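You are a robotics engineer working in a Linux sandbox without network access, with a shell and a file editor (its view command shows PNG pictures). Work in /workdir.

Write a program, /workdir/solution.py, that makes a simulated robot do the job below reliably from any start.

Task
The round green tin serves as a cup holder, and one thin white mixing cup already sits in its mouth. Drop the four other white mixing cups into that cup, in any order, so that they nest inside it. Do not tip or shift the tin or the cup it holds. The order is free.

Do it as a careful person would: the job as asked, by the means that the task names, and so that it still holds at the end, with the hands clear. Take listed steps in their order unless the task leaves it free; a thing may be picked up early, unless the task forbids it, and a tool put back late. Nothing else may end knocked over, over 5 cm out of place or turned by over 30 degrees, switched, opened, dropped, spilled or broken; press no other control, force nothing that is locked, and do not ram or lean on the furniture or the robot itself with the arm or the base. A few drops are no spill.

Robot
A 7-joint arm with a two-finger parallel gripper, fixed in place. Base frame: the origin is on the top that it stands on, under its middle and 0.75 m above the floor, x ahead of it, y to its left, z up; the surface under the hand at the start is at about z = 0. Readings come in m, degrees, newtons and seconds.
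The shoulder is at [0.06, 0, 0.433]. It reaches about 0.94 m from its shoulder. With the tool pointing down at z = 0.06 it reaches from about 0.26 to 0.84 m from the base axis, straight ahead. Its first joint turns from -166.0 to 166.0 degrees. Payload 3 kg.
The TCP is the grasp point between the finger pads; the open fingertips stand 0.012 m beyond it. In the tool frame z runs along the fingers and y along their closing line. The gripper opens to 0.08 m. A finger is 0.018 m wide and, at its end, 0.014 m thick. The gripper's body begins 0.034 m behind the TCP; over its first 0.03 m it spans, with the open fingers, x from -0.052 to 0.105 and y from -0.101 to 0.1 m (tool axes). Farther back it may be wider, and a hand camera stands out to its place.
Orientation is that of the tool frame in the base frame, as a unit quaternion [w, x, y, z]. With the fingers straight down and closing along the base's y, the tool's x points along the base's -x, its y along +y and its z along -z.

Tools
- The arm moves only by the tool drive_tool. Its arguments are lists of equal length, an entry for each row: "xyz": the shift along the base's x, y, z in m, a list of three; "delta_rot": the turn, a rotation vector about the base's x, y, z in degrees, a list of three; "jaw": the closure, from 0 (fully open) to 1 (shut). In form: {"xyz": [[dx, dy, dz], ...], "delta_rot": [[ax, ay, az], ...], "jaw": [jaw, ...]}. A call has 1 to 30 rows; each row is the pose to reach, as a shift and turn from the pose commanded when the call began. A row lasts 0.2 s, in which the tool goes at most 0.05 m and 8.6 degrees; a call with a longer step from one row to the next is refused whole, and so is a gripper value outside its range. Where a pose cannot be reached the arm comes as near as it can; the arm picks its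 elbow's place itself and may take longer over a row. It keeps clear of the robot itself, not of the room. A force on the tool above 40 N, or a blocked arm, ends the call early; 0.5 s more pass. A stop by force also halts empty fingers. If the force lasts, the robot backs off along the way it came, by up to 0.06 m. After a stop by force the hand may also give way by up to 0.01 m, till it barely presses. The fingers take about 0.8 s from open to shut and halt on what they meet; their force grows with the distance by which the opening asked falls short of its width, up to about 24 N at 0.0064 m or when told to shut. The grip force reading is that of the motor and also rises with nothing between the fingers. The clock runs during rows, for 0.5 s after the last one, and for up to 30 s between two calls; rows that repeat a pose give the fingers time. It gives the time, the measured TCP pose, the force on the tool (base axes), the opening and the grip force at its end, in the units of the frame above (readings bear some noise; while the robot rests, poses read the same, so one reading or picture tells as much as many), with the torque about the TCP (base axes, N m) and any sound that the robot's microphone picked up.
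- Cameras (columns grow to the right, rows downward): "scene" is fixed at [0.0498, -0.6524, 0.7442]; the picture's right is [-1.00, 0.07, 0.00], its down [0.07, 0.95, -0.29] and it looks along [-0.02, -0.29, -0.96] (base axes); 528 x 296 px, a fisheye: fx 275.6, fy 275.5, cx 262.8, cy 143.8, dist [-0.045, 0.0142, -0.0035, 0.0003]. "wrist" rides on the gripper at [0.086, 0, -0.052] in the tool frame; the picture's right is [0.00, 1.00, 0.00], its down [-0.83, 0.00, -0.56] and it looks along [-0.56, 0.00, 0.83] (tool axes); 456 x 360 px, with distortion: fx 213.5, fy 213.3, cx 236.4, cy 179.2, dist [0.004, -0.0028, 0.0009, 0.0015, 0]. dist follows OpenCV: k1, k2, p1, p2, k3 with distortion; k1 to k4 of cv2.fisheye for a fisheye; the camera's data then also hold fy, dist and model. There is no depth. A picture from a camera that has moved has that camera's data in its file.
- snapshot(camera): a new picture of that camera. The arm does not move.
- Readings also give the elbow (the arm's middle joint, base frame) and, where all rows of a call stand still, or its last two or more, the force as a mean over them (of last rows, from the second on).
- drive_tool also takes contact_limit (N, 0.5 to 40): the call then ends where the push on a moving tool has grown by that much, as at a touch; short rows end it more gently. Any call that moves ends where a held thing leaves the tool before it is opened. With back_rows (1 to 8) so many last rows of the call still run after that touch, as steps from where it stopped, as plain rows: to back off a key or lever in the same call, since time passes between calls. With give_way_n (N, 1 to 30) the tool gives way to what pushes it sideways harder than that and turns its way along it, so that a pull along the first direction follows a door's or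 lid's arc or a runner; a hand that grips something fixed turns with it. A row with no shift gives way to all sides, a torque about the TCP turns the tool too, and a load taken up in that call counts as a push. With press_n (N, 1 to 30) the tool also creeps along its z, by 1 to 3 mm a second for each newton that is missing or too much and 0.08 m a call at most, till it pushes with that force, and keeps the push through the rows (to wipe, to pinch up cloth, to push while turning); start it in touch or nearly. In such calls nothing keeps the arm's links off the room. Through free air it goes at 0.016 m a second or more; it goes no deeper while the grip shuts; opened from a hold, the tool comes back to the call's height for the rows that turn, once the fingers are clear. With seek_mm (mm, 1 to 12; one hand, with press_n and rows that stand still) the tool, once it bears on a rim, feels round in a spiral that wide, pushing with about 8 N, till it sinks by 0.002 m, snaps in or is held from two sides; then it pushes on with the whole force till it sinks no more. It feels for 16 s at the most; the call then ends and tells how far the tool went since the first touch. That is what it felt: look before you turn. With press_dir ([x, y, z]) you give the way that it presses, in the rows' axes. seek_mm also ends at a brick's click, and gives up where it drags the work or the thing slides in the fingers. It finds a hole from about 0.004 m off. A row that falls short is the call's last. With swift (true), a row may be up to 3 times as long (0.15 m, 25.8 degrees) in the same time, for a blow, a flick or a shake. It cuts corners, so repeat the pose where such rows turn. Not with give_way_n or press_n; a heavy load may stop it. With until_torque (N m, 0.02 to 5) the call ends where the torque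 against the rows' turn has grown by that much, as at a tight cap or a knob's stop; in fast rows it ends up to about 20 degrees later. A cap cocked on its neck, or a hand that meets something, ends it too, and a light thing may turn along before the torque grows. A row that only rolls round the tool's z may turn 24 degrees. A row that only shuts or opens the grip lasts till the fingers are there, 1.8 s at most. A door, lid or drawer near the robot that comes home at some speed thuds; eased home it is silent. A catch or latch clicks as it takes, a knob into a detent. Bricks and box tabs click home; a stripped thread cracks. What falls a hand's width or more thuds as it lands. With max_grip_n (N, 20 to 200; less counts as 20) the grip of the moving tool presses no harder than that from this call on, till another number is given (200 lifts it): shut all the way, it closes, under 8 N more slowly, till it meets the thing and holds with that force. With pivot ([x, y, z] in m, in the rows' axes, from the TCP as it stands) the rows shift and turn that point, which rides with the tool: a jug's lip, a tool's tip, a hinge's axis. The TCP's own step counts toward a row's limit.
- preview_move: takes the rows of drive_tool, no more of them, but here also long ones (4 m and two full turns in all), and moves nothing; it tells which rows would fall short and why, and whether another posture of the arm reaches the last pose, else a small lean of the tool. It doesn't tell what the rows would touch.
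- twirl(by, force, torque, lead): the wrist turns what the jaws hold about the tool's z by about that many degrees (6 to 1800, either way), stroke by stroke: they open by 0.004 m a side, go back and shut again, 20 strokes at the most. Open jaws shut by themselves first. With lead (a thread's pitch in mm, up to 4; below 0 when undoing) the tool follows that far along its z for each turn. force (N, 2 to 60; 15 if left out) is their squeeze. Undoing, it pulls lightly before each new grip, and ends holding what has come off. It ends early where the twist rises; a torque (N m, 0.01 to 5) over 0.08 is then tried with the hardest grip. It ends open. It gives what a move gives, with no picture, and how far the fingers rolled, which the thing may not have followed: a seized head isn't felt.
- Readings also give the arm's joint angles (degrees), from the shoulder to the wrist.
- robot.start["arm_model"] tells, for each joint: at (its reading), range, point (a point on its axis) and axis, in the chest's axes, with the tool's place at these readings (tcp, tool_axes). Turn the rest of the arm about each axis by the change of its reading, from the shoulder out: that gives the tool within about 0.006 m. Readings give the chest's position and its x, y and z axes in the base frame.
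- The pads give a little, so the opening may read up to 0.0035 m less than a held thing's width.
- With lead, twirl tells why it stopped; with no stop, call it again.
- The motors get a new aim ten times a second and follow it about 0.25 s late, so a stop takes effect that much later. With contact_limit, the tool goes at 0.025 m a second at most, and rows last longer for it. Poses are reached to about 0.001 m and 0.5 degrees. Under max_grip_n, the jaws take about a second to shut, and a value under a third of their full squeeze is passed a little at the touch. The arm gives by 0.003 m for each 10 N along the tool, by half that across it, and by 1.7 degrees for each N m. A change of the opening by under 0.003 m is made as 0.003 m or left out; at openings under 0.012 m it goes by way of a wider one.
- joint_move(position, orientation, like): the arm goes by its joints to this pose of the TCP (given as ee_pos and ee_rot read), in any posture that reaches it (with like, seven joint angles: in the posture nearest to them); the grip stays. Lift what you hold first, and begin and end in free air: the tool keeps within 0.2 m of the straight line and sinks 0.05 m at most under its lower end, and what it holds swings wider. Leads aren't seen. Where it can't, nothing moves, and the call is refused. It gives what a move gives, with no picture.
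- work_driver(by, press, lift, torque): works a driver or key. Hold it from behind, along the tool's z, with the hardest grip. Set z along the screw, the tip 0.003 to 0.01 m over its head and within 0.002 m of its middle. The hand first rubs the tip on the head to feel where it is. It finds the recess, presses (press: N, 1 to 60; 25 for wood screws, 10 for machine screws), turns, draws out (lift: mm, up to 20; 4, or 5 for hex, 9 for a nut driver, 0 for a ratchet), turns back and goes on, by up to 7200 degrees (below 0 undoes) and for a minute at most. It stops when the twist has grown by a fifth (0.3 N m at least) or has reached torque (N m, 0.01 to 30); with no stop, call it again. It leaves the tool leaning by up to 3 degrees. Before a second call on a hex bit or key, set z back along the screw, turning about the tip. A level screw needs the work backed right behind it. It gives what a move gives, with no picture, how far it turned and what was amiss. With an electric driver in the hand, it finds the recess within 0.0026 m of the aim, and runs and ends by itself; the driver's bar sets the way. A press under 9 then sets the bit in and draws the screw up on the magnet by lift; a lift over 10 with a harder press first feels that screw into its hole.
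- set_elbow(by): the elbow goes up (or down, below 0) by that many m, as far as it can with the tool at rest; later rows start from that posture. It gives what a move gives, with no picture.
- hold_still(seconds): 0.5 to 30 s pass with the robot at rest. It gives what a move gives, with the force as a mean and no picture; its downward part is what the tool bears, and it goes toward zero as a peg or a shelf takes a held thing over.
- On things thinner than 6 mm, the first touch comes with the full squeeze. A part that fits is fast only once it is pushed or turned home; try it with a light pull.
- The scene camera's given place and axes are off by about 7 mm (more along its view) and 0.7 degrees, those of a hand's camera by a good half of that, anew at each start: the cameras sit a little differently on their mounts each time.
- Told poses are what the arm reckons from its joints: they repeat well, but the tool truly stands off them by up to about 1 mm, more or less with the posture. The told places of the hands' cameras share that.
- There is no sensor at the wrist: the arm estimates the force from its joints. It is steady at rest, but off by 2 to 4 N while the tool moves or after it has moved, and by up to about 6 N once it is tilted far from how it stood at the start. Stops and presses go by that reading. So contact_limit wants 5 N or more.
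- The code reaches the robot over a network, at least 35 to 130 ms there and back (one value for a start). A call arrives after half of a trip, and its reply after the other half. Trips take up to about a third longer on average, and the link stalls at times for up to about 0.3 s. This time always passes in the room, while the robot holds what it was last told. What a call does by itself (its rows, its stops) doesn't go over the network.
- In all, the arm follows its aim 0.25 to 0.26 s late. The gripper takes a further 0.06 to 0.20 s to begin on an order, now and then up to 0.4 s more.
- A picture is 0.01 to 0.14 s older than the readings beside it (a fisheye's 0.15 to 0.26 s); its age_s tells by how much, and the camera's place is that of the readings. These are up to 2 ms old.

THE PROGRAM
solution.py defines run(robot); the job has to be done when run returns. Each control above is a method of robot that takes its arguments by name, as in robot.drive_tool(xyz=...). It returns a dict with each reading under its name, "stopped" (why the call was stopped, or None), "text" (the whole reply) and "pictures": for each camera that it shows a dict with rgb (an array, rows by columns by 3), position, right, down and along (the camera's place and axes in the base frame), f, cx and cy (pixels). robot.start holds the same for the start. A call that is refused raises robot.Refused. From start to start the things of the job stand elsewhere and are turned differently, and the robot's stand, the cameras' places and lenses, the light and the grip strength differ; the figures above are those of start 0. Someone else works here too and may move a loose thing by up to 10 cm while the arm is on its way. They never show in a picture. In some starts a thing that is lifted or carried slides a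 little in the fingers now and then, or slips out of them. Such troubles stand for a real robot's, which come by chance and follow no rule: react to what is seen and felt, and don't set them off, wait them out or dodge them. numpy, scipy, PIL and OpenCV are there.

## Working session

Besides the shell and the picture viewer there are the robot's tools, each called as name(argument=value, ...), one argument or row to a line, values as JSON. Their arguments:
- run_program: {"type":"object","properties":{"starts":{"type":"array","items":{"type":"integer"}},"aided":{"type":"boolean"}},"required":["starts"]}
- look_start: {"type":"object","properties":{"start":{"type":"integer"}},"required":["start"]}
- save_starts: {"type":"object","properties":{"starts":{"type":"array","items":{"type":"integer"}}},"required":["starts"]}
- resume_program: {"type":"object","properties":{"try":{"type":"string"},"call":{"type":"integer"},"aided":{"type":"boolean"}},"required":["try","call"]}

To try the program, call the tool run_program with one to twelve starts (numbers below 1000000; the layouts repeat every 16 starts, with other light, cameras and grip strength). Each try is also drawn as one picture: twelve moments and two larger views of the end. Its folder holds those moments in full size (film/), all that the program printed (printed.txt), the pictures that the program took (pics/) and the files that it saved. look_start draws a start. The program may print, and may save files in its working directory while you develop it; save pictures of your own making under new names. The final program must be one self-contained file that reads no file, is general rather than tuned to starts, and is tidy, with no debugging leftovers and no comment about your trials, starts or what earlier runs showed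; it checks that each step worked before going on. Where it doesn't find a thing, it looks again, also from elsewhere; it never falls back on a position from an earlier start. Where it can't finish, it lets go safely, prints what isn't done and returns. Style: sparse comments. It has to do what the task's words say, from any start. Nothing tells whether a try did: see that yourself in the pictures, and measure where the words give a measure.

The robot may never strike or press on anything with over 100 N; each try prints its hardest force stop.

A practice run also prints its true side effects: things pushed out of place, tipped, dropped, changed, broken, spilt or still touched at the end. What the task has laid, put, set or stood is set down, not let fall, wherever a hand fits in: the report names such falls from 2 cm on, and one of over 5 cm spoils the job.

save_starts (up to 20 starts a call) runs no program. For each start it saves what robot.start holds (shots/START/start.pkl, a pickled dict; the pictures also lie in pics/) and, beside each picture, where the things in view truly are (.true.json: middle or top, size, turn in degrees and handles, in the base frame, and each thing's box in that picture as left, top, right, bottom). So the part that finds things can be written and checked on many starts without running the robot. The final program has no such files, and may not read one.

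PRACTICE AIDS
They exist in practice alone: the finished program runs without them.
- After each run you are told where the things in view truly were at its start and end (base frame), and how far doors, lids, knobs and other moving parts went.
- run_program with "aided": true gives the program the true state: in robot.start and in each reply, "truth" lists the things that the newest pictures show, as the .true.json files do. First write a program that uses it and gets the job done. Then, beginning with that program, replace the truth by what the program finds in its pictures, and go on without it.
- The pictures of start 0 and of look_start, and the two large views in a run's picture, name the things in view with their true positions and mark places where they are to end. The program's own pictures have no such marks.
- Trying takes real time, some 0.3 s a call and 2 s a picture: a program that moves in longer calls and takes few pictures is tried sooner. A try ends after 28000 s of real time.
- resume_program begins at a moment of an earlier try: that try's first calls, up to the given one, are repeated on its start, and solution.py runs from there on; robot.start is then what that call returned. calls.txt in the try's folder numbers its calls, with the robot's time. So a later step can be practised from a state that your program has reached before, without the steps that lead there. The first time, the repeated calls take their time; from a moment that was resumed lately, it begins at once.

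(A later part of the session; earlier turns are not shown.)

run_program(
  starts=[19,20,21,22,23,24,25,26,27,28,29,30],
  aided=true,
)

```text
start 19: the program ran to its end; ended at 187 s after 130 calls; force stops 0; side effects: none; picture: runs/006_start19/film.png
truly, at the start (base frame, m): mixing cup middle [0.319, -0.404, 0.023], turned -169.0 degrees; cup top [0.297, -0.269, 0.1], turned -45.0 degrees; mixing cup middle [0.119, -0.167, 0.023], turned 40.0 degrees; mixing cup middle [0.472, -0.343, 0.023], turned -144.0 degrees; mixing cup middle [0.473, -0.517, 0.023], turned 107.0 degrees; fume fan switch middle [0.457, 0.003, 0.143], turned to -22.0 degrees (shut -22.0, open 22.0); mixing cup middle [0.297, -0.269, 0.117], turned -45.0 degrees; fume fan rotor middle [0.459, 0.006, 0.07], turned to -0.0 degrees (shut 0.0, open 360.0); tea tin middle [0.297, -0.269, 0.06], turned -45.0 degrees; fume fan middle [0.46, 0.007, 0.065], turned -25.0 degrees; small gear middle [0.357, -0.081, 0.008], turned -45.0 degrees; circuit board jig middle [0.47, -0.166, 0.007], turned -45.0 degrees; large gear middle [0.318, -0.035, 0.008], turned -45.0 degrees; ultrasonic bath lid middle [0.297, 0.17, 0.146], turned -45.0 degrees; solder reel middle [0.525, -0.087, 0.013], turned -45.0 degrees; ultrasonic bath start button middle [0.289, 0.074, 0.047], slid to -0.0 (shut 0.0, open 0.002)
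truly, at the end (base frame, m): mixing cup middle [0.297, -0.269, 0.123], turned -167.0 degrees; cup top [0.297, -0.269, 0.1], turned -45.0 degrees; mixing cup middle [0.297, -0.268, 0.136], turned 8.0 degrees; mixing cup middle [0.297, -0.268, 0.131], turned -145.0 degrees; mixing cup middle [0.297, -0.268, 0.144], turned 87.0 degrees; mixing cup middle [0.297, -0.269, 0.118], turned -45.0 degrees; tea tin middle [0.297, -0.269, 0.06], turned -45.0 degrees; fume fan switch middle [0.457, 0.003, 0.143], turned to -22.0 degrees (shut -22.0, open 22.0); small gear middle [0.357, -0.081, 0.008], turned -45.0 degrees; circuit board jig middle [0.47, -0.166, 0.007], turned -45.0 degrees; large gear middle [0.318, -0.035, 0.008], turned -45.0 degrees; fume fan rotor middle [0.459, 0.006, 0.07], turned to -0.0 degrees (shut 0.0, open 360.0)
truly, parts that move: fume fan switch turns from -22 (shut) to 22 (open) degrees: -22 at the start, -22 to -22 on the way, -22 at the end; fume fan rotor turns from 0 (shut) to 360 (open) degrees: -0 at the start, -0 to -0 on the way, -0 at the end; ultrasonic bath start button slides from 0 (shut) to 2 (open) mm: -0 at the start, -0 to -0 on the way, -0 at the end; tweezers leg turns from 0 (shut) to 6 (open) degrees: -0 at the start, -0 to -0 on the way, -0 at the end; charger mode switch turns from -22 (shut) to 22 (open) degrees: -22 at the start, -22 to -22 on the way, -22 at the end; charger start button slides from 0 (shut) to 2 (open) mm: -0 at the start, -0 to -0 on the way, -0 at the end; servo tester dial turns from 0 (shut) to 140 (open) degrees: 0 at the start, 0 to 0 on the way, 0 at the end; servo tester switch turns from -22 (shut) to 22 (open) degrees: -22 at the start, -22 to -22 on the way, -22 at the end
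RETRY 38.8
SLID 0.73 [0.003 0.001 0.005] pick
Done: all four cups are nested in the tin's cup.

start 20: the program ran to its end; ended at 200 s after 132 calls; force stops 0; side effects: none; picture: runs/006_start20/film.png
truly, at the start (base frame, m): mixing cup middle [0.718, -0.041, 0.023], turned 115.0 degrees; cup top [0.45, 0.02, 0.1], turned 0.0 degrees; mixing cup middle [0.379, 0.117, 0.023], turned 87.0 degrees; mixing cup middle [0.594, 0.089, 0.023], turned -119.0 degrees; mixing cup middle [0.872, 0.015, 0.023], turned 104.0 degrees; fume fan switch middle [0.372, 0.325, 0.143], turned to -22.0 degrees (shut -22.0, open 22.0); ultrasonic bath lid middle [0.14, 0.33, 0.146], turned 0.0 degrees; fume fan middle [0.37, 0.33, 0.065], turned 20.0 degrees; soldering heat dial middle [0.502, 0.434, 0.075], turned to 0.0 degrees (shut 0.0, open 140.0); ultrasonic bath middle [0.14, 0.309, 0.065], turned 0.0 degrees; soldering station switch middle [0.548, 0.427, 0.077], turned to -22.0 degrees (shut -22.0, open 22.0); parts bin middle [0.28, 0.6, 0.635], turned 0.0 degrees; solder reel middle [0.483, 0.31, 0.013], turned 0.0 degrees; shock absorber middle [0.451, 0.681, 0.213], turned 90.0 degrees; top left parts cabinet drawer middle [0.471, 0.691, 0.233], slid to 0.0 (shut 0.0, open 0.125); large gear middle [0.3, 0.2, 0.008], turned 0.0 degrees
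truly, at the end (base frame, m): mixing cup middle [0.45, 0.02, 0.137], turned 104.0 degrees; cup top [0.45, 0.02, 0.1], turned 0.0 degrees; mixing cup middle [0.45, 0.02, 0.126], turned 134.0 degrees; mixing cup middle [0.45, 0.02, 0.132], turned 132.0 degrees; mixing cup middle [0.45, 0.02, 0.142], turned 45.0 degrees; mixing cup middle [0.45, 0.02, 0.118], turned 0.0 degrees; tea tin middle [0.45, 0.02, 0.06], turned 0.0 degrees; small gear middle [0.36, 0.195, 0.008], turned 0.0 degrees; large gear middle [0.3, 0.2, 0.008], turned 0.0 degrees; circuit board jig middle [0.5, 0.215, 0.007], turned 0.0 degrees; sponge middle [0.2, 0.185, 0.016]; fume fan rotor middle [0.37, 0.329, 0.07], turned to -0.0 degrees (shut 0.0, open 360.0)
truly, parts that move: fume fan switch turns from -22 (shut) to 22 (open) degrees: -22 at the start, -22 to -22 on the way, -22 at the end; soldering heat dial turns from 0 (shut) to 140 (open) degrees: 0 at the start, 0 to 0 on the way, 0 at the end; soldering station switch turns from -22 (shut) to 22 (open) degrees: -22 at the start, -22 to -22 on the way, -22 at the end; top left parts cabinet drawer slides from 0 (shut) to 125 (open) mm: 0 at the start, 0 to 0 on the way, 0 at the end; ultrasonic bath start button slides from 0 (shut) to 2 (open) mm: -0 at the start, -0 to -0 on the way, -0 at the end; fume fan rotor turns from 0 (shut) to 360 (open) degrees: -0 at the start, -0 to -0 on the way, -0 at the end; tweezers leg turns from 0 (shut) to 6 (open) degrees: -0 at the start, -0 to -0 on the way, -0 at the end; servo tester dial turns from 0 (shut) to 140 (open) degrees: 0 at the start, 0 to 0 on the way, 0 at the end
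RETRY 114.8
Done: all four cups are nested in the tin's cup.

start 21: the program ran to its end; ended at 185 s after 119 calls; force stops 0; side effects: none; picture: runs/006_start21/film.png
truly, at the start (base frame, m): mixing cup middle [0.785, -0.054, 0.023], turned -180.0 degrees; cup top [0.45, 0.02, 0.1], turned 0.0 degrees; mixing cup middle [0.345, 0.11, 0.023], turned 176.0 degrees; mixing cup middle [0.556, 0.097, 0.023], turned 158.0 degrees; mixing cup middle [0.798, 0.083, 0.023], turned 92.0 degrees; shock absorber middle [0.279, 0.54, 0.583], turned 0.0 degrees; fume fan switch middle [0.372, 0.325, 0.143], turned to -22.0 degrees (shut -22.0, open 22.0); shock absorber middle [0.279, 0.575, 0.583], turned 9.0 degrees; ultrasonic bath lid middle [0.14, 0.33, 0.146], turned 0.0 degrees; shock absorber middle [0.279, 0.61, 0.583], turned 18.0 degrees; parts bin middle [0.28, 0.6, 0.635], turned 0.0 degrees; fume fan middle [0.37, 0.33, 0.065], turned 20.0 degrees; ultrasonic bath start button middle [0.202, 0.257, 0.047], slid to -0.0 (shut 0.0, open 0.002); ultrasonic bath middle [0.14, 0.309, 0.065], turned 0.0 degrees; spray can middle [0.52, 0.56, 0.661], turned 0.0 degrees; sponge middle [0.2, 0.185, 0.016]
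truly, at the end (base frame, m): mixing cup middle [0.45, 0.02, 0.137], turned -176.0 degrees; cup top [0.45, 0.02, 0.1], turned 0.0 degrees; mixing cup middle [0.45, 0.02, 0.132], turned 7.0 degrees; mixing cup middle [0.45, 0.02, 0.126], turned 102.0 degrees; mixing cup middle [0.45, 0.02, 0.143], turned 94.0 degrees; mixing cup middle [0.45, 0.02, 0.118], turned 0.0 degrees; tea tin middle [0.45, 0.02, 0.06], turned 0.0 degrees; small gear middle [0.36, 0.195, 0.008], turned 0.0 degrees; large gear middle [0.3, 0.2, 0.008], turned 0.0 degrees; circuit board jig middle [0.5, 0.215, 0.007], turned 0.0 degrees; sponge middle [0.2, 0.185, 0.016]; fume fan rotor middle [0.37, 0.329, 0.07], turned to -0.0 degrees (shut 0.0, open 360.0)
truly, parts that move: fume fan switch turns from -22 (shut) to 22 (open) degrees: -22 at the start, -22 to -22 on the way, -22 at the end; ultrasonic bath start button slides from 0 (shut) to 2 (open) mm: -0 at the start, -0 to -0 on the way, -0 at the end; fume fan rotor turns from 0 (shut) to 360 (open) degrees: -0 at the start, -0 to -0 on the way, -0 at the end; tweezers leg turns from 0 (shut) to 6 (open) degrees: -0 at the start, -0 to -0 on the way, -0 at the end; servo tester dial turns from 0 (shut) to 140 (open) degrees: 0 at the start, 0 to 0 on the way, 0 at the end; servo tester switch turns from -22 (shut) to 22 (open) degrees: -22 at the start, -22 to -22 on the way, -22 at the end; charger mode switch turns from -22 (shut) to 22 (open) degrees: -22 at the start, -22 to -22 on the way, -22 at the end; charger start button slides from 0 (shut) to 2 (open) mm: -0 at the start, -0 to -0 on the way, -0 at the end
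SLID 0.75 [-0.     0.001  0.006] pick
Done: all four cups are nested in the tin's cup.

start 22: the program ran to its end; ended at 167 s after 116 calls; force stops 0; side effects: none; picture: runs/006_start22/film.png
truly, at the start (base frame, m): mixing cup middle [0.605, -0.043, 0.023], turned 10.0 degrees; cup top [0.45, 0.02, 0.1], turned 0.0 degrees; mixing cup middle [0.213, -0.036, 0.023], turned 172.0 degrees; mixing cup middle [0.57, 0.095, 0.023], turned 53.0 degrees; mixing cup middle [0.873, -0.018, 0.023], turned -81.0 degrees; mixing cup middle [0.45, 0.02, 0.117], turned 0.0 degrees; tea tin middle [0.45, 0.02, 0.06], turned 0.0 degrees
truly, at the end (base frame, m): mixing cup middle [0.45, 0.02, 0.131], turned -10.0 degrees; cup top [0.45, 0.02, 0.1], turned 0.0 degrees; mixing cup middle [0.45, 0.02, 0.137], turned 108.0 degrees; mixing cup middle [0.45, 0.02, 0.126], turned -41.0 degrees; mixing cup middle [0.45, 0.019, 0.142], turned -133.0 degrees; mixing cup middle [0.45, 0.02, 0.118], turned 0.0 degrees; tea tin middle [0.45, 0.02, 0.06], turned 0.0 degrees; small gear middle [0.36, 0.195, 0.008], turned 0.0 degrees; large gear middle [0.3, 0.2, 0.008], turned 0.0 degrees; circuit board jig middle [0.5, 0.215, 0.007], turned 0.0 degrees; sponge middle [0.2, 0.185, 0.016]; fume fan rotor middle [0.37, 0.329, 0.07], turned to -0.0 degrees (shut 0.0, open 360.0)
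truly, parts that move: fume fan rotor turns from 0 (shut) to 360 (open) degrees: -0 at the start, -0 to -0 on the way, -0 at the end; ultrasonic bath start button slides from 0 (shut) to 2 (open) mm: -0 at the start, -0 to -0 on the way, -0 at the end; fume fan switch turns from -22 (shut) to 22 (open) degrees: -22 at the start, -22 to -22 on the way, -22 at the end; tweezers leg turns from 0 (shut) to 6 (open) degrees: -0 at the start, -0 to -0 on the way, -0 at the end; servo tester dial turns from 0 (shut) to 140 (open) degrees: 0 at the start, 0 to 0 on the way, 0 at the end; servo tester switch turns from -22 (shut) to 22 (open) degrees: -22 at the start, -22 to -22 on the way, -22 at the end; charger mode switch turns from -22 (shut) to 22 (open) degrees: -22 at the start, -22 to -22 on the way, -22 at the end; charger start button slides from 0 (shut) to 2 (open) mm: -0 at the start, -0 to -0 on the way, -0 at the end
SLID 0.75 [-0.003  0.003 -0.001] sight
SLID 0.75 [-0.001 -0.     0.004] pick
SLID 0.69 [ 0.004  0.003 -0.001] sight
Done: all four cups are nested in the tin's cup.

start 23: the program ran to its end; ended at 223 s after 130 calls; force stops 1, the hardest at 40 N; side effects: none; picture: runs/006_start23/film.png
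truly, at the start (base frame, m): mixing cup middle [0.306, 0.029, 0.023], turned 1.0 degrees; cup top [0.45, -0.02, 0.1], turned 180.0 degrees; mixing cup middle [0.813, -0.009, 0.023], turned 53.0 degrees; mixing cup middle [0.348, -0.086, 0.023], turned -177.0 degrees; mixing cup middle [0.192, -0.112, 0.023], turned -172.0 degrees; mixing cup middle [0.45, -0.02, 0.117], turned 180.0 degrees; tea tin middle [0.45, -0.02, 0.06], turned 180.0 degrees
truly, at the end (base frame, m): mixing cup middle [0.45, -0.02, 0.129], turned -3.0 degrees; cup top [0.45, -0.02, 0.1], turned 180.0 degrees; mixing cup middle [0.813, -0.009, 0.023], turned 53.0 degrees; mixing cup middle [0.45, -0.02, 0.123], turned 151.0 degrees; mixing cup middle [0.451, -0.013, 0.163], turned 23.0 degrees; test servo horn middle [-0.054, -0.3, 0.057], turned to -20.0 degrees (shut -60.0, open 60.0); servo tester switch middle [-0.057, -0.248, 0.039], turned to -22.0 degrees (shut -22.0, open 22.0); servo tester dial middle [-0.019, -0.256, 0.036], turned to 0.0 degrees (shut 0.0, open 140.0); servo tester middle [-0.035, -0.27, 0.026], turned 180.0 degrees; speed controller middle [-0.225, -0.312, 0.015], turned -165.0 degrees; servo tester cord middle [-0.111, -0.472, 0.031]; hook-up wire middle [-0.23, -0.266, 0.016]; charger current dial middle [0.088, -0.342, 0.036], turned to 0.0 degrees (shut 0.0, open 100.0); lens wipe tub middle [-0.202, -0.468, 0.043], turned -173.0 degrees; charger start button middle [0.086, -0.297, 0.027], slid to -0.0 (shut 0.0, open 0.002); rubber pit mat middle [-0.208, -0.248, 0.001], turned 180.0 degrees
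truly, parts that move: fume fan rotor turns from 0 (shut) to 360 (open) degrees: -0 at the start, -0 to -0 on the way, -0 at the end; fume fan switch turns from -22 (shut) to 22 (open) degrees: -22 at the start, -22 to -22 on the way, -22 at the end; ultrasonic bath start button slides from 0 (shut) to 2 (open) mm: -0 at the start, -0 to -0 on the way, -0 at the end; tweezers leg turns from 0 (shut) to 6 (open) degrees: -0 at the start, -0 to -0 on the way, -0 at the end; soldering station switch turns from -22 (shut) to 22 (open) degrees: -22 at the start, -22 to -22 on the way, -22 at the end; soldering heat dial turns from 0 (shut) to 140 (open) degrees: 0 at the start, 0 to 0 on the way, 0 at the end; top right parts cabinet drawer slides from 0 (shut) to 125 (open) mm: 0 at the start, 0 to 0 on the way, 0 at the end; top middle parts cabinet drawer slides from 0 (shut) to 125 (open) mm: 0 at the start, 0 to 0 on the way, 0 at the end
SLID 0.78 [ 0.004 -0.     0.   ] pick
SLID 0.79 [0.004 0.001 0.001] pick
Not done: 2 of the 4 cups are not nested; the arm's way is blocked.

start 24: the program ran to its end; ended at 176 s after 120 calls; force stops 0; side effects: none; picture: runs/006_start24/film.png
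truly, at the start (base frame, m): mixing cup middle [0.745, 0.01, 0.023], turned -44.0 degrees; cup top [0.45, 0.02, 0.1], turned 0.0 degrees; mixing cup middle [0.446, 0.132, 0.023], turned 0.0 degrees; mixing cup middle [0.599, 0.005, 0.023], turned -53.0 degrees; mixing cup middle [0.906, -0.036, 0.023], turned -6.0 degrees; fume fan switch middle [0.372, 0.325, 0.143], turned to -22.0 degrees (shut -22.0, open 22.0); soldering heat dial middle [0.502, 0.434, 0.075], turned to 0.0 degrees (shut 0.0, open 140.0); soldering station switch middle [0.548, 0.427, 0.077], turned to -22.0 degrees (shut -22.0, open 22.0); fume fan middle [0.37, 0.33, 0.065], turned 20.0 degrees; solder reel middle [0.483, 0.31, 0.013], turned 0.0 degrees; soldering station middle [0.52, 0.456, 0.032], turned 0.0 degrees; top left parts cabinet drawer middle [0.471, 0.691, 0.233], slid to 0.0 (shut 0.0, open 0.125); soldering iron middle [0.615, 0.266, 0.033], turned 0.0 degrees; circuit board jig middle [0.5, 0.215, 0.007], turned 0.0 degrees; spray can middle [0.52, 0.56, 0.661], turned 0.0 degrees; small gear middle [0.36, 0.195, 0.008], turned 0.0 degrees
truly, at the end (base frame, m): mixing cup middle [0.451, 0.02, 0.137], turned -71.0 degrees; cup top [0.45, 0.02, 0.1], turned 0.0 degrees; mixing cup middle [0.45, 0.02, 0.123], turned -60.0 degrees; mixing cup middle [0.451, 0.02, 0.129], turned -61.0 degrees; mixing cup middle [0.451, 0.02, 0.142], turned -73.0 degrees; mixing cup middle [0.45, 0.02, 0.118], turned 0.0 degrees; tea tin middle [0.45, 0.02, 0.06], turned 0.0 degrees; small gear middle [0.36, 0.195, 0.008], turned 0.0 degrees; large gear middle [0.3, 0.2, 0.008], turned 0.0 degrees; circuit board jig middle [0.5, 0.215, 0.007], turned 0.0 degrees; sponge middle [0.2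, 0.185, 0.016]; fume fan rotor middle [0.37, 0.329, 0.07], turned to -0.0 degrees (shut 0.0, open 360.0)
truly, parts that move: fume fan switch turns from -22 (shut) to 22 (open) degrees: -22 at the start, -22 to -22 on the way, -22 at the end; soldering heat dial turns from 0 (shut) to 140 (open) degrees: 0 at the start, 0 to 0 on the way, 0 at the end; soldering station switch turns from -22 (shut) to 22 (open) degrees: -22 at the start, -22 to -22 on the way, -22 at the end; top left parts cabinet drawer slides from 0 (shut) to 125 (open) mm: 0 at the start, 0 to 0 on the way, 0 at the end; fume fan rotor turns from 0 (shut) to 360 (open) degrees: -0 at the start, -0 to -0 on the way, -0 at the end; ultrasonic bath start button slides from 0 (shut) to 2 (open) mm: -0 at the start, -0 to -0 on the way, -0 at the end; charger mode switch turns from -22 (shut) to 22 (open) degrees: -22 at the start, -22 to -22 on the way, -22 at the end; tweezers leg turns from 0 (shut) to 6 (open) degrees: -0 at the start, -0 to -0 on the way, -0 at the end
Done: all four cups are nested in the tin's cup.

start 25: the program ran to its end; ended at 163 s after 116 calls; force stops 0; side effects: none; picture: runs/006_start25/film.png
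truly, at the start (base frame, m): mixing cup middle [0.588, -0.039, 0.023], turned 103.0 degrees; cup top [0.45, 0.02, 0.1], turned 0.0 degrees; mixing cup middle [0.341, 0.0, 0.023], turned -124.0 degrees; mixing cup middle [0.496, 0.12, 0.023], turned -12.0 degrees; mixing cup middle [0.764, 0.083, 0.023], turned 102.0 degrees; mixing cup middle [0.45, 0.02, 0.117], turned 0.0 degrees; tea tin middle [0.45, 0.02, 0.06], turned 0.0 degrees
truly, at the end (base frame, m): mixing cup middle [0.45, 0.02, 0.138], turned 95.0 degrees; cup top [0.45, 0.02, 0.1], turned 0.0 degrees; mixing cup middle [0.45, 0.02, 0.125], turned -127.0 degrees; mixing cup middle [0.45, 0.02, 0.13], turned -99.0 degrees; mixing cup middle [0.45, 0.02, 0.146], turned 107.0 degrees; mixing cup middle [0.45, 0.02, 0.118], turned 0.0 degrees; tea tin middle [0.45, 0.02, 0.06], turned 0.0 degrees; small gear middle [0.36, 0.195, 0.008], turned 0.0 degrees; large gear middle [0.3, 0.2, 0.008], turned 0.0 degrees; circuit board jig middle [0.5, 0.215, 0.007], turned 0.0 degrees; sponge middle [0.2, 0.185, 0.016]; fume fan rotor middle [0.37, 0.329, 0.07], turned to -0.0 degrees (shut 0.0, open 360.0)
truly, parts that move: fume fan rotor turns from 0 (shut) to 360 (open) degrees: -0 at the start, -0 to -0 on the way, -0 at the end; tweezers leg turns from 0 (shut) to 6 (open) degrees: -0 at the start, -0 to -0 on the way, -0 at the end; fume fan switch turns from -22 (shut) to 22 (open) degrees: -22 at the start, -22 to -22 on the way, -22 at the end; ultrasonic bath start button slides from 0 (shut) to 2 (open) mm: -0 at the start, -0 to -0 on the way, -0 at the end; servo tester dial turns from 0 (shut) to 140 (open) degrees: 0 at the start, 0 to 0 on the way, 0 at the end; servo tester switch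 turns from -22 (shut) to 22 (open) degrees: -22 at the start, -22 to -22 on the way, -22 at the end; charger mode switch turns from -22 (shut) to 22 (open) degrees: -22 at the start, -22 to -22 on the way, -22 at the end; charger start button slides from 0 (shut) to 2 (open) mm: -0 at the start, -0 to -0 on the way, -0 at the end
Done: all four cups are nested in the tin's cup.

start 26: the program ran to its end; ended at 172 s after 118 calls; force stops 0; side effects: none; picture: runs/006_start26/film.png
truly, at the start (base frame, m): mixing cup middle [0.777, 0.066, 0.023], turned -116.0 degrees; cup top [0.45, 0.02, 0.1], turned 0.0 degrees; mixing cup middle [0.218, 0.077, 0.023], turned -101.0 degrees; mixing cup middle [0.584, 0.087, 0.023], turned -140.0 degrees; mixing cup middle [0.92, 0.12, 0.023], turned 42.0 degrees; fume fan switch middle [0.372, 0.325, 0.143], turned to -22.0 degrees (shut -22.0, open 22.0); spray can middle [0.52, 0.56, 0.661], turned 0.0 degrees; fume fan middle [0.37, 0.33, 0.065], turned 20.0 degrees; soldering heat dial middle [0.502, 0.434, 0.075], turned to 0.0 degrees (shut 0.0, open 140.0); soldering station switch middle [0.548, 0.427, 0.077], turned to -22.0 degrees (shut -22.0, open 22.0); top left parts cabinet drawer middle [0.471, 0.691, 0.233], slid to 0.0 (shut 0.0, open 0.125); shock absorber middle [0.451, 0.681, 0.213], turned 90.0 degrees; shock absorber middle [0.491, 0.681, 0.213], turned 90.0 degrees; spray can middle [0.6, 0.56, 0.661], turned 20.0 degrees; solder reel middle [0.483, 0.31, 0.013], turned 0.0 degrees; soldering station middle [0.52, 0.456, 0.032], turned 0.0 degrees
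truly, at the end (base frame, m): mixing cup middle [0.45, 0.02, 0.136], turned -127.0 degrees; cup top [0.45, 0.02, 0.1], turned 0.0 degrees; mixing cup middle [0.45, 0.02, 0.131], turned 143.0 degrees; mixing cup middle [0.45, 0.02, 0.123], turned -178.0 degrees; mixing cup middle [0.45, 0.02, 0.142], turned -39.0 degrees; mixing cup middle [0.45, 0.02, 0.118], turned 0.0 degrees; tea tin middle [0.45, 0.02, 0.06], turned 0.0 degrees; small gear middle [0.36, 0.195, 0.008], turned 0.0 degrees; large gear middle [0.3, 0.2, 0.008], turned 0.0 degrees; circuit board jig middle [0.5, 0.215, 0.007], turned 0.0 degrees; sponge middle [0.2, 0.185, 0.016]; fume fan rotor middle [0.37, 0.329, 0.07], turned to -0.0 degrees (shut 0.0, open 360.0)
truly, parts that move: fume fan switch turns from -22 (shut) to 22 (open) degrees: -22 at the start, -22 to -22 on the way, -22 at the end; soldering heat dial turns from 0 (shut) to 140 (open) degrees: 0 at the start, 0 to 0 on the way, 0 at the end; soldering station switch turns from -22 (shut) to 22 (open) degrees: -22 at the start, -22 to -22 on the way, -22 at the end; top left parts cabinet drawer slides from 0 (shut) to 125 (open) mm: 0 at the start, 0 to 0 on the way, 0 at the end; fume fan rotor turns from 0 (shut) to 360 (open) degrees: -0 at the start, -0 to -0 on the way, -0 at the end; ultrasonic bath start button slides from 0 (shut) to 2 (open) mm: -0 at the start, -0 to -0 on the way, -0 at the end; tweezers leg turns from 0 (shut) to 6 (open) degrees: -0 at the start, -0 to -0 on the way, -0 at the end; servo tester dial turns from 0 (shut) to 140 (open) degrees: 0 at the start, 0 to 0 on the way, 0 at the end
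SLID 0.8 [-0.    -0.002  0.004] sight
SLID 0.69 [ 0.002 -0.003  0.007] sight
Done: all four cups are nested in the tin's cup.

start 27: the program ran to its end; ended at 162 s after 116 calls; force stops 0; side effects: none; picture: runs/006_start27/film.png
truly, at the start (base frame, m): mixing cup middle [0.562, -0.057, 0.023], turned 125.0 degrees; cup top [0.45, 0.02, 0.1], turned 0.0 degrees; mixing cup middle [0.234, 0.031, 0.023], turned -82.0 degrees; mixing cup middle [0.587, 0.078, 0.023], turned 12.0 degrees; mixing cup middle [0.745, 0.109, 0.023], turned -32.0 degrees; mixing cup middle [0.45, 0.02, 0.117], turned 0.0 degrees; tea tin middle [0.45, 0.02, 0.06], turned 0.0 degrees
truly, at the end (base frame, m): mixing cup middle [0.45, 0.02, 0.123], turned 121.0 degrees; cup top [0.45, 0.02, 0.1], turned 0.0 degrees; mixing cup middle [0.45, 0.02, 0.134], turned -121.0 degrees; mixing cup middle [0.45, 0.02, 0.129], turned -29.0 degrees; mixing cup middle [0.45, 0.02, 0.14], turned -31.0 degrees; mixing cup middle [0.45, 0.02, 0.118], turned 0.0 degrees; tea tin middle [0.45, 0.02, 0.06], turned 0.0 degrees; small gear middle [0.36, 0.195, 0.008], turned 0.0 degrees; large gear middle [0.3, 0.2, 0.008], turned 0.0 degrees; circuit board jig middle [0.5, 0.215, 0.007], turned 0.0 degrees; sponge middle [0.2, 0.185, 0.016]; fume fan rotor middle [0.37, 0.329, 0.07], turned to -0.0 degrees (shut 0.0, open 360.0)
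truly, parts that move: fume fan rotor turns from 0 (shut) to 360 (open) degrees: -0 at the start, -0 to -0 on the way, -0 at the end; fume fan switch turns from -22 (shut) to 22 (open) degrees: -22 at the start, -22 to -22 on the way, -22 at the end; ultrasonic bath start button slides from 0 (shut) to 2 (open) mm: -0 at the start, -0 to -0 on the way, -0 at the end; tweezers leg turns from 0 (shut) to 6 (open) degrees: -0 at the start, -0 to -0 on the way, -0 at the end; servo tester dial turns from 0 (shut) to 140 (open) degrees: 0 at the start, 0 to 0 on the way, 0 at the end; servo tester switch turns from -22 (shut) to 22 (open) degrees: -22 at the start, -22 to -22 on the way, -22 at the end; charger mode switch turns from -22 (shut) to 22 (open) degrees: -22 at the start, -22 to -22 on the way, -22 at the end; charger start button slides from 0 (shut) to 2 (open) mm: -0 at the start, -0 to -0 on the way, -0 at the end
Done: all four cups are nested in the tin's cup.

start 28: the program ran to its end; ended at 192 s after 130 calls; force stops 0; side effects: none; picture: runs/006_start28/film.png
truly, at the start (base frame, m): mixing cup middle [0.583, -0.053, 0.023], turned 73.0 degrees; cup top [0.45, 0.02, 0.1], turned 0.0 degrees; mixing cup middle [0.322, -0.069, 0.023], turned -178.0 degrees; mixing cup middle [0.584, 0.112, 0.023], turned 74.0 degrees; mixing cup middle [0.776, 0.098, 0.023], turned 180.0 degrees; mixing cup middle [0.45, 0.02, 0.117], turned 0.0 degrees; tea tin middle [0.45, 0.02, 0.06], turned 0.0 degrees
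truly, at the end (base frame, m): mixing cup middle [0.45, 0.02, 0.129], turned 62.0 degrees; cup top [0.45, 0.02, 0.1], turned 0.0 degrees; mixing cup middle [0.45, 0.02, 0.123], turned 152.0 degrees; mixing cup middle [0.45, 0.02, 0.137], turned 48.0 degrees; mixing cup middle [0.45, 0.02, 0.145], turned -173.0 degrees; mixing cup middle [0.45, 0.02, 0.118], turned 0.0 degrees; tea tin middle [0.45, 0.02, 0.06], turned 0.0 degrees; small gear middle [0.36, 0.195, 0.008], turned 0.0 degrees; large gear middle [0.3, 0.2, 0.008], turned 0.0 degrees; circuit board jig middle [0.5, 0.215, 0.007], turned 0.0 degrees; sponge middle [0.2, 0.185, 0.016]; fume fan rotor middle [0.37, 0.329, 0.07], turned to -0.0 degrees (shut 0.0, open 360.0)
truly, parts that move: fume fan rotor turns from 0 (shut) to 360 (open) degrees: -0 at the start, -0 to -0 on the way, -0 at the end; fume fan switch turns from -22 (shut) to 22 (open) degrees: -22 at the start, -22 to -22 on the way, -22 at the end; ultrasonic bath start button slides from 0 (shut) to 2 (open) mm: -0 at the start, -0 to -0 on the way, -0 at the end; tweezers leg turns from 0 (shut) to 6 (open) degrees: -0 at the start, -0 to -0 on the way, -0 at the end; servo tester dial turns from 0 (shut) to 140 (open) degrees: 0 at the start, 0 to 0 on the way, 0 at the end; servo tester switch turns from -22 (shut) to 22 (open) degrees: -22 at the start, -22 to -22 on the way, -22 at the end; charger mode switch turns from -22 (shut) to 22 (open) degrees: -22 at the start, -22 to -22 on the way, -22 at the end; charger start button slides from 0 (shut) to 2 (open) mm: -0 at the start, -0 to -0 on the way, -0 at the end
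RETRY 105.5
SLID 0.67 [ 0.004 -0.001 -0.001] sight
Done: all four cups are nested in the tin's cup.

start 29: the program ran to its end; ended at 218 s after 128 calls; force stops 0; side effects: none; picture: runs/006_start29/film.png
truly, at the start (base frame, m): mixing cup middle [0.328, -0.419, 0.023], turned -161.0 degrees; cup top [0.297, -0.269, 0.1], turned -45.0 degrees; mixing cup middle [0.112, -0.201, 0.023], turned 148.0 degrees; mixing cup middle [0.457, -0.377, 0.023], turned -150.0 degrees; mixing cup middle [0.695, -0.532, 0.023], turned 1.0 degrees; mixing cup middle [0.297, -0.269, 0.117], turned -45.0 degrees; tea tin middle [0.297, -0.269, 0.06], turned -45.0 degrees
truly, at the end (base frame, m): mixing cup middle [0.297, -0.268, 0.123], turned -163.0 degrees; cup top [0.297, -0.269, 0.1], turned -45.0 degrees; mixing cup middle [0.114, -0.136, 0.023], turned 150.0 degrees; mixing cup middle [0.297, -0.269, 0.129], turned -165.0 degrees; mixing cup middle [0.297, -0.269, 0.134], turned 49.0 degrees; mixing cup middle [0.297, -0.269, 0.118], turned -45.0 degrees; tea tin middle [0.297, -0.269, 0.06], turned -45.0 degrees
truly, parts that move: fume fan switch turns from -22 (shut) to 22 (open) degrees: -22 at the start, -22 to -22 on the way, -22 at the end; fume fan rotor turns from 0 (shut) to 360 (open) degrees: -0 at the start, -0 to -0 on the way, -0 at the end; ultrasonic bath start button slides from 0 (shut) to 2 (open) mm: -0 at the start, -0 to -0 on the way, -0 at the end; tweezers leg turns from 0 (shut) to 6 (open) degrees: -0 at the start, -0 to -0 on the way, -0 at the end; charger mode switch turns from -22 (shut) to 22 (open) degrees: -22 at the start, -22 to -22 on the way, -22 at the end; charger start button slides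 from 0 (shut) to 2 (open) mm: -0 at the start, -0 to -0 on the way, -0 at the end; servo tester dial turns from 0 (shut) to 140 (open) degrees: 0 at the start, 0 to 0 on the way, 0 at the end; servo tester switch turns from -22 (shut) to 22 (open) degrees: -22 at the start, -22 to -22 on the way, -22 at the end
RETRY 68.6
Not done: 1 of the 4 cups are not nested; no loose cup was found.

start 30: the program ran to its end; ended at 165 s after 116 calls; force stops 0; side effects: none; picture: runs/006_start30/film.png
truly, at the start (base frame, m): mixing cup middle [0.07, -0.681, 0.023], turned 118.0 degrees; cup top [0.02, -0.45, 0.1], turned -90.0 degrees; mixing cup middle [0.082, -0.201, 0.023], turned 71.0 degrees; mixing cup middle [0.068, -0.558, 0.023], turned -15.0 degrees; mixing cup middle [0.112, -0.863, 0.023], turned -70.0 degrees; mixing cup middle [0.02, -0.45, 0.117], turned -90.0 degrees; fume fan switch middle [0.325, -0.372, 0.143], turned to -22.0 degrees (shut -22.0, open 22.0); tea tin middle [0.02, -0.45, 0.06], turned -90.0 degrees; fume fan rotor middle [0.329, -0.37, 0.07], turned to -0.0 degrees (shut 0.0, open 360.0); small gear middle [0.195, -0.36, 0.008], turned -90.0 degrees; fume fan middle [0.33, -0.37, 0.065], turned -70.0 degrees; large gear middle [0.2, -0.3, 0.008], turned -90.0 degrees; circuit board jig middle [0.215, -0.5, 0.007], turned -90.0 degrees; ultrasonic bath start button middle [0.257, -0.202, 0.047], slid to -0.0 (shut 0.0, open 0.002); ultrasonic bath lid middle [0.33, -0.14, 0.146], turned -90.0 degrees; solder reel middle [0.31, -0.483, 0.013], turned -90.0 degrees
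truly, at the end (base frame, m): mixing cup middle [0.02, -0.45, 0.131], turned 98.0 degrees; cup top [0.02, -0.45, 0.1], turned -90.0 degrees; mixing cup middle [0.021, -0.45, 0.136], turned -21.0 degrees; mixing cup middle [0.02, -0.45, 0.125], turned -21.0 degrees; mixing cup middle [0.021, -0.45, 0.142], turned -171.0 degrees; mixing cup middle [0.02, -0.45, 0.118], turned -90.0 degrees; tea tin middle [0.02, -0.45, 0.06], turned -90.0 degrees; small gear middle [0.195, -0.36, 0.008], turned -90.0 degrees; large gear middle [0.2, -0.3, 0.008], turned -90.0 degrees; sponge middle [0.185, -0.2, 0.016]; ultrasonic bath start button middle [0.257, -0.202, 0.047], slid to -0.0 (shut 0.0, open 0.002); fume fan rotor middle [0.329, -0.37, 0.07], turned to -0.0 degrees (shut 0.0, open 360.0); ultrasonic bath lid middle [0.33, -0.14, 0.146], turned -90.0 degrees; circuit board jig middle [0.215, -0.5, 0.007], turned -90.0 degrees
truly, parts that move: fume fan switch turns from -22 (shut) to 22 (open) degrees: -22 at the start, -22 to -22 on the way, -22 at the end; fume fan rotor turns from 0 (shut) to 360 (open) degrees: -0 at the start, -0 to -0 on the way, -0 at the end; ultrasonic bath start button slides from 0 (shut) to 2 (open) mm: -0 at the start, -0 to -0 on the way, -0 at the end; tweezers leg turns from 0 (shut) to 6 (open) degrees: -0 at the start, -0 to -0 on the way, -0 at the end; servo tester dial turns from 0 (shut) to 140 (open) degrees: 0 at the start, 0 to 0 on the way, 0 at the end; charger current dial turns from 0 (shut) to 100 (open) degrees: 0 at the start, 0 to 0 on the way, 0 at the end; charger mode switch turns from -22 (shut) to 22 (open) degrees: -22 at the start, -22 to -22 on the way, -22 at the end; charger start button slides from 0 (shut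) to 2 (open) mm: -0 at the start, -0 to -0 on the way, -0 at the end
SLID 0.85 [ 0.003 -0.     0.004] pick
Done: all four cups are nested in the tin's cup.
```

```bash
cd /workdir && grep -v '^preview' runs/006_start23/log.txt | cut -c1-230 | sed 's/^PIC \([0-9]*\) \([a-z_]*\).*/PIC \1 \2/' | tail -32; echo; grep -v '^drive\|^preview' runs/006_start29/log.txt | cut -c1-250 | sed 's/^PIC \([0-9]*\) \([a-z_]*\).*/PIC \1 \2/' | grep -n 'survey\|pinch' | grep -v PIC
```

```text
drive [0.2646 0.2711 0.36  ] [-0.  0.  8.] err [-0.8  0.2  0. ] 0.1 F [1.1, -0.3, 2.9] w 0.08  [ 11 -35  42 154  24  64 -20] 167.8
drive [0.1928 0.3128 0.3601] [-0.  0.  8.] err [-0.1 -0.1  0.1] 0.1 F [2.1, 0.7, 2.1] w 0.08  [ 22 -37  45 154  27  66 -22] 169.4
PIC 35 stack_candidates
search 66.9835 0.3072 [0.1823 0.6217 0.1653]
drive [ 0.3991 -0.018   0.36  ] [0. 0. 8.] err [-0.4 -0.1  0. ] 0.3 F [1.0, 2.8, 2.5] w 0.08  [-24 -29  22 155  11  61 -10] 173.7
PIC 36 stack_candidates
search -3.0165 0.4278 [ 0.5707 -0.1263  0.1526]
drive [ 0.3773 -0.1218  0.3605] [-0.  0.  8.] err [-0.1  0.1  0.5] 0.1 F [1.3, 0.6, 3.0] w 0.08  [-35 -28  14 156   7  60  -6] 176.2
PIC 37 stack_candidates
search -21.0165 0.4462 [ 0.5799 -0.1564  0.1355]
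drive [0.3885 0.0879 0.3597] [-0.  0.  8.] err [ 0.1 -0.  -0.3] 0.4 F [0.8, -0.4, 1.6] w 0.08  [-14 -30  29 155  16  62 -13] 179.3
PIC 38 stack_candidates
search 14.9835 0.4688 [ 0.445  -0.0171  0.1586]
drive [ 0.2547 -0.2788  0.36  ] [ 0. -0.  8.] err [-0.2 -0.2  0. ] 0.4 F [2.2, 2.8, 3.1] w 0.08  [-55 -27   0 155   0  60   0] 183.6
PIC 39 stack_candidates
search -55.0165 0.4116 [ 0.3257 -0.3909  0.1635]
drive [0.2823 0.2565 0.3603] [-0. -0.  8.] err [-0.8 -0.   0.3] 0.1 F [1.6, -0.7, 2.4] w 0.08  [  9 -35  40 155  23  64 -19] 189.1
PIC 40 stack_candidates
search 48.9835 0.2821 [0.5392 0.1922 0.1699]
drive [ 0.1265 -0.333   0.3598] [0. 0. 8.] err [-1.2  0.2 -0.2] 0.3 F [2.9, 1.6, 1.6] w 0.08  [-70 -27  -9 156  -4  60   4] 194.9
drive [-0.0453 -0.3235  0.36  ] [-0. -0.  8.] err [-0.1 -0.2  0. ] 0.2 F [1.2, 0.9, 1.9] w 0.08  [-88 -29 -20 155 -11  60   9] 197.1
PIC 41 stack_candidates
search -108.0165 0.3535 [-0.1295 -0.393   0.1676]
drive [0.3919 0.0696 0.3603] [-0.  0.  8.] err [-0.9  0.2  0.3] 0.1 F [0.4, -0.1, 1.7] w 0.08  [-16 -30  28 155  15  61 -12] 203.2
drive [-0.0107  0.3322  0.3604] [-0.  0.  8.] err [-0.1 -0.4  0.4] 0.2 F [1.0, 1.1, 1.4] w 0.08  [ 67 -32  35 155  20  63 -16] 208.1
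PIC 42 stack_candidates
search 101.9835 0.2941 [-0.059   0.1842  0.1661]
drive [ 0.3917 -0.0758  0.36  ] [-0.  0.  8.] err [0.5 0.9 0. ] 0.2 F [0.4, -0.6, 2.4] w 0.08  [ -3 -27 -10 155  -5  60   4] 215.0
drive [-0.0872 -0.3041  0.3593] [0. 0. 8.] err [104.7 -75.8  -0.7] 22.0 F [0.9, 0.4, 2.8] w 0.08 stopped in row 17: the force on the tool passed its limit at 40 N (the readings are from after the stop); the commanded pose is now t
drive [-0.0908 -0.3018  0.3583] [ 0. -0.  9.] err [120.8 -97.3  -1.7] 26.6 F [0.0, 0.2, 1.2] w 0.08 stopped in row 3: the arm was blocked; the commanded pose is now the measured one [-75 -35 -41 155 -24  64  20] 220.0
drive [-0.0907 -0.3018  0.3583] [ 0. -0.  9.] err [0.1 0.  0. ] 0.0 F [0.0, -0.1, 1.0] w 0.08  [-75 -35 -41 155 -24  64  20] 221.3
drive [-0.0911 -0.3032  0.3582] [ 0. -0.  9.] err [ 0.9  0.9 -1.8] 0.6 F [1.6, 4.2, -2.4] w 0.08  [-75 -35 -41 155 -24  64  20] 222.5

13:survey [(0.7208307246251989, array([ 0.4604, -0.3785,  0.046 ])), (0.6983812441511215, array([ 0.3293, -0.4186,  0.046 ])), (0.6936785134046758, array([ 0.696 , -0.5304,  0.046 ])), (0.5731568525688877, array([ 0.1167, -0.2026,  0.046 ]))]
15:pinch [ 0.3293 -0.4186  0.046 ] (225, -1, 0, 0) 0.0236 0.0601
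32:pinch [ 0.1167 -0.2026  0.046 ] (270, -1, 0, 14) 2.2866 0.0315
40:survey [(0.7475064255142576, array([ 0.4589, -0.3777,  0.046 ])), (0.7145353823725626, array([ 0.6951, -0.5314,  0.046 ]))]
43:survey [(0.7449007189137501, array([ 0.4587, -0.3777,  0.046 ])), (0.7145353823725626, array([ 0.6951, -0.5314,  0.046 ]))]
46:survey [(0.7215096926595734, array([ 0.4586, -0.3772,  0.046 ])), (0.7145353823725626, array([ 0.6951, -0.5314,  0.046 ]))]
47:pinch [ 0.4586 -0.3772  0.046 ] (240, -1, 0, 0) 0.0184 0.0557
64:pinch [ 0.6951 -0.5314  0.046 ] (165, -1, 0, 0) 0.8751 0.2708
84:survey []
87:survey []
90:survey []
```

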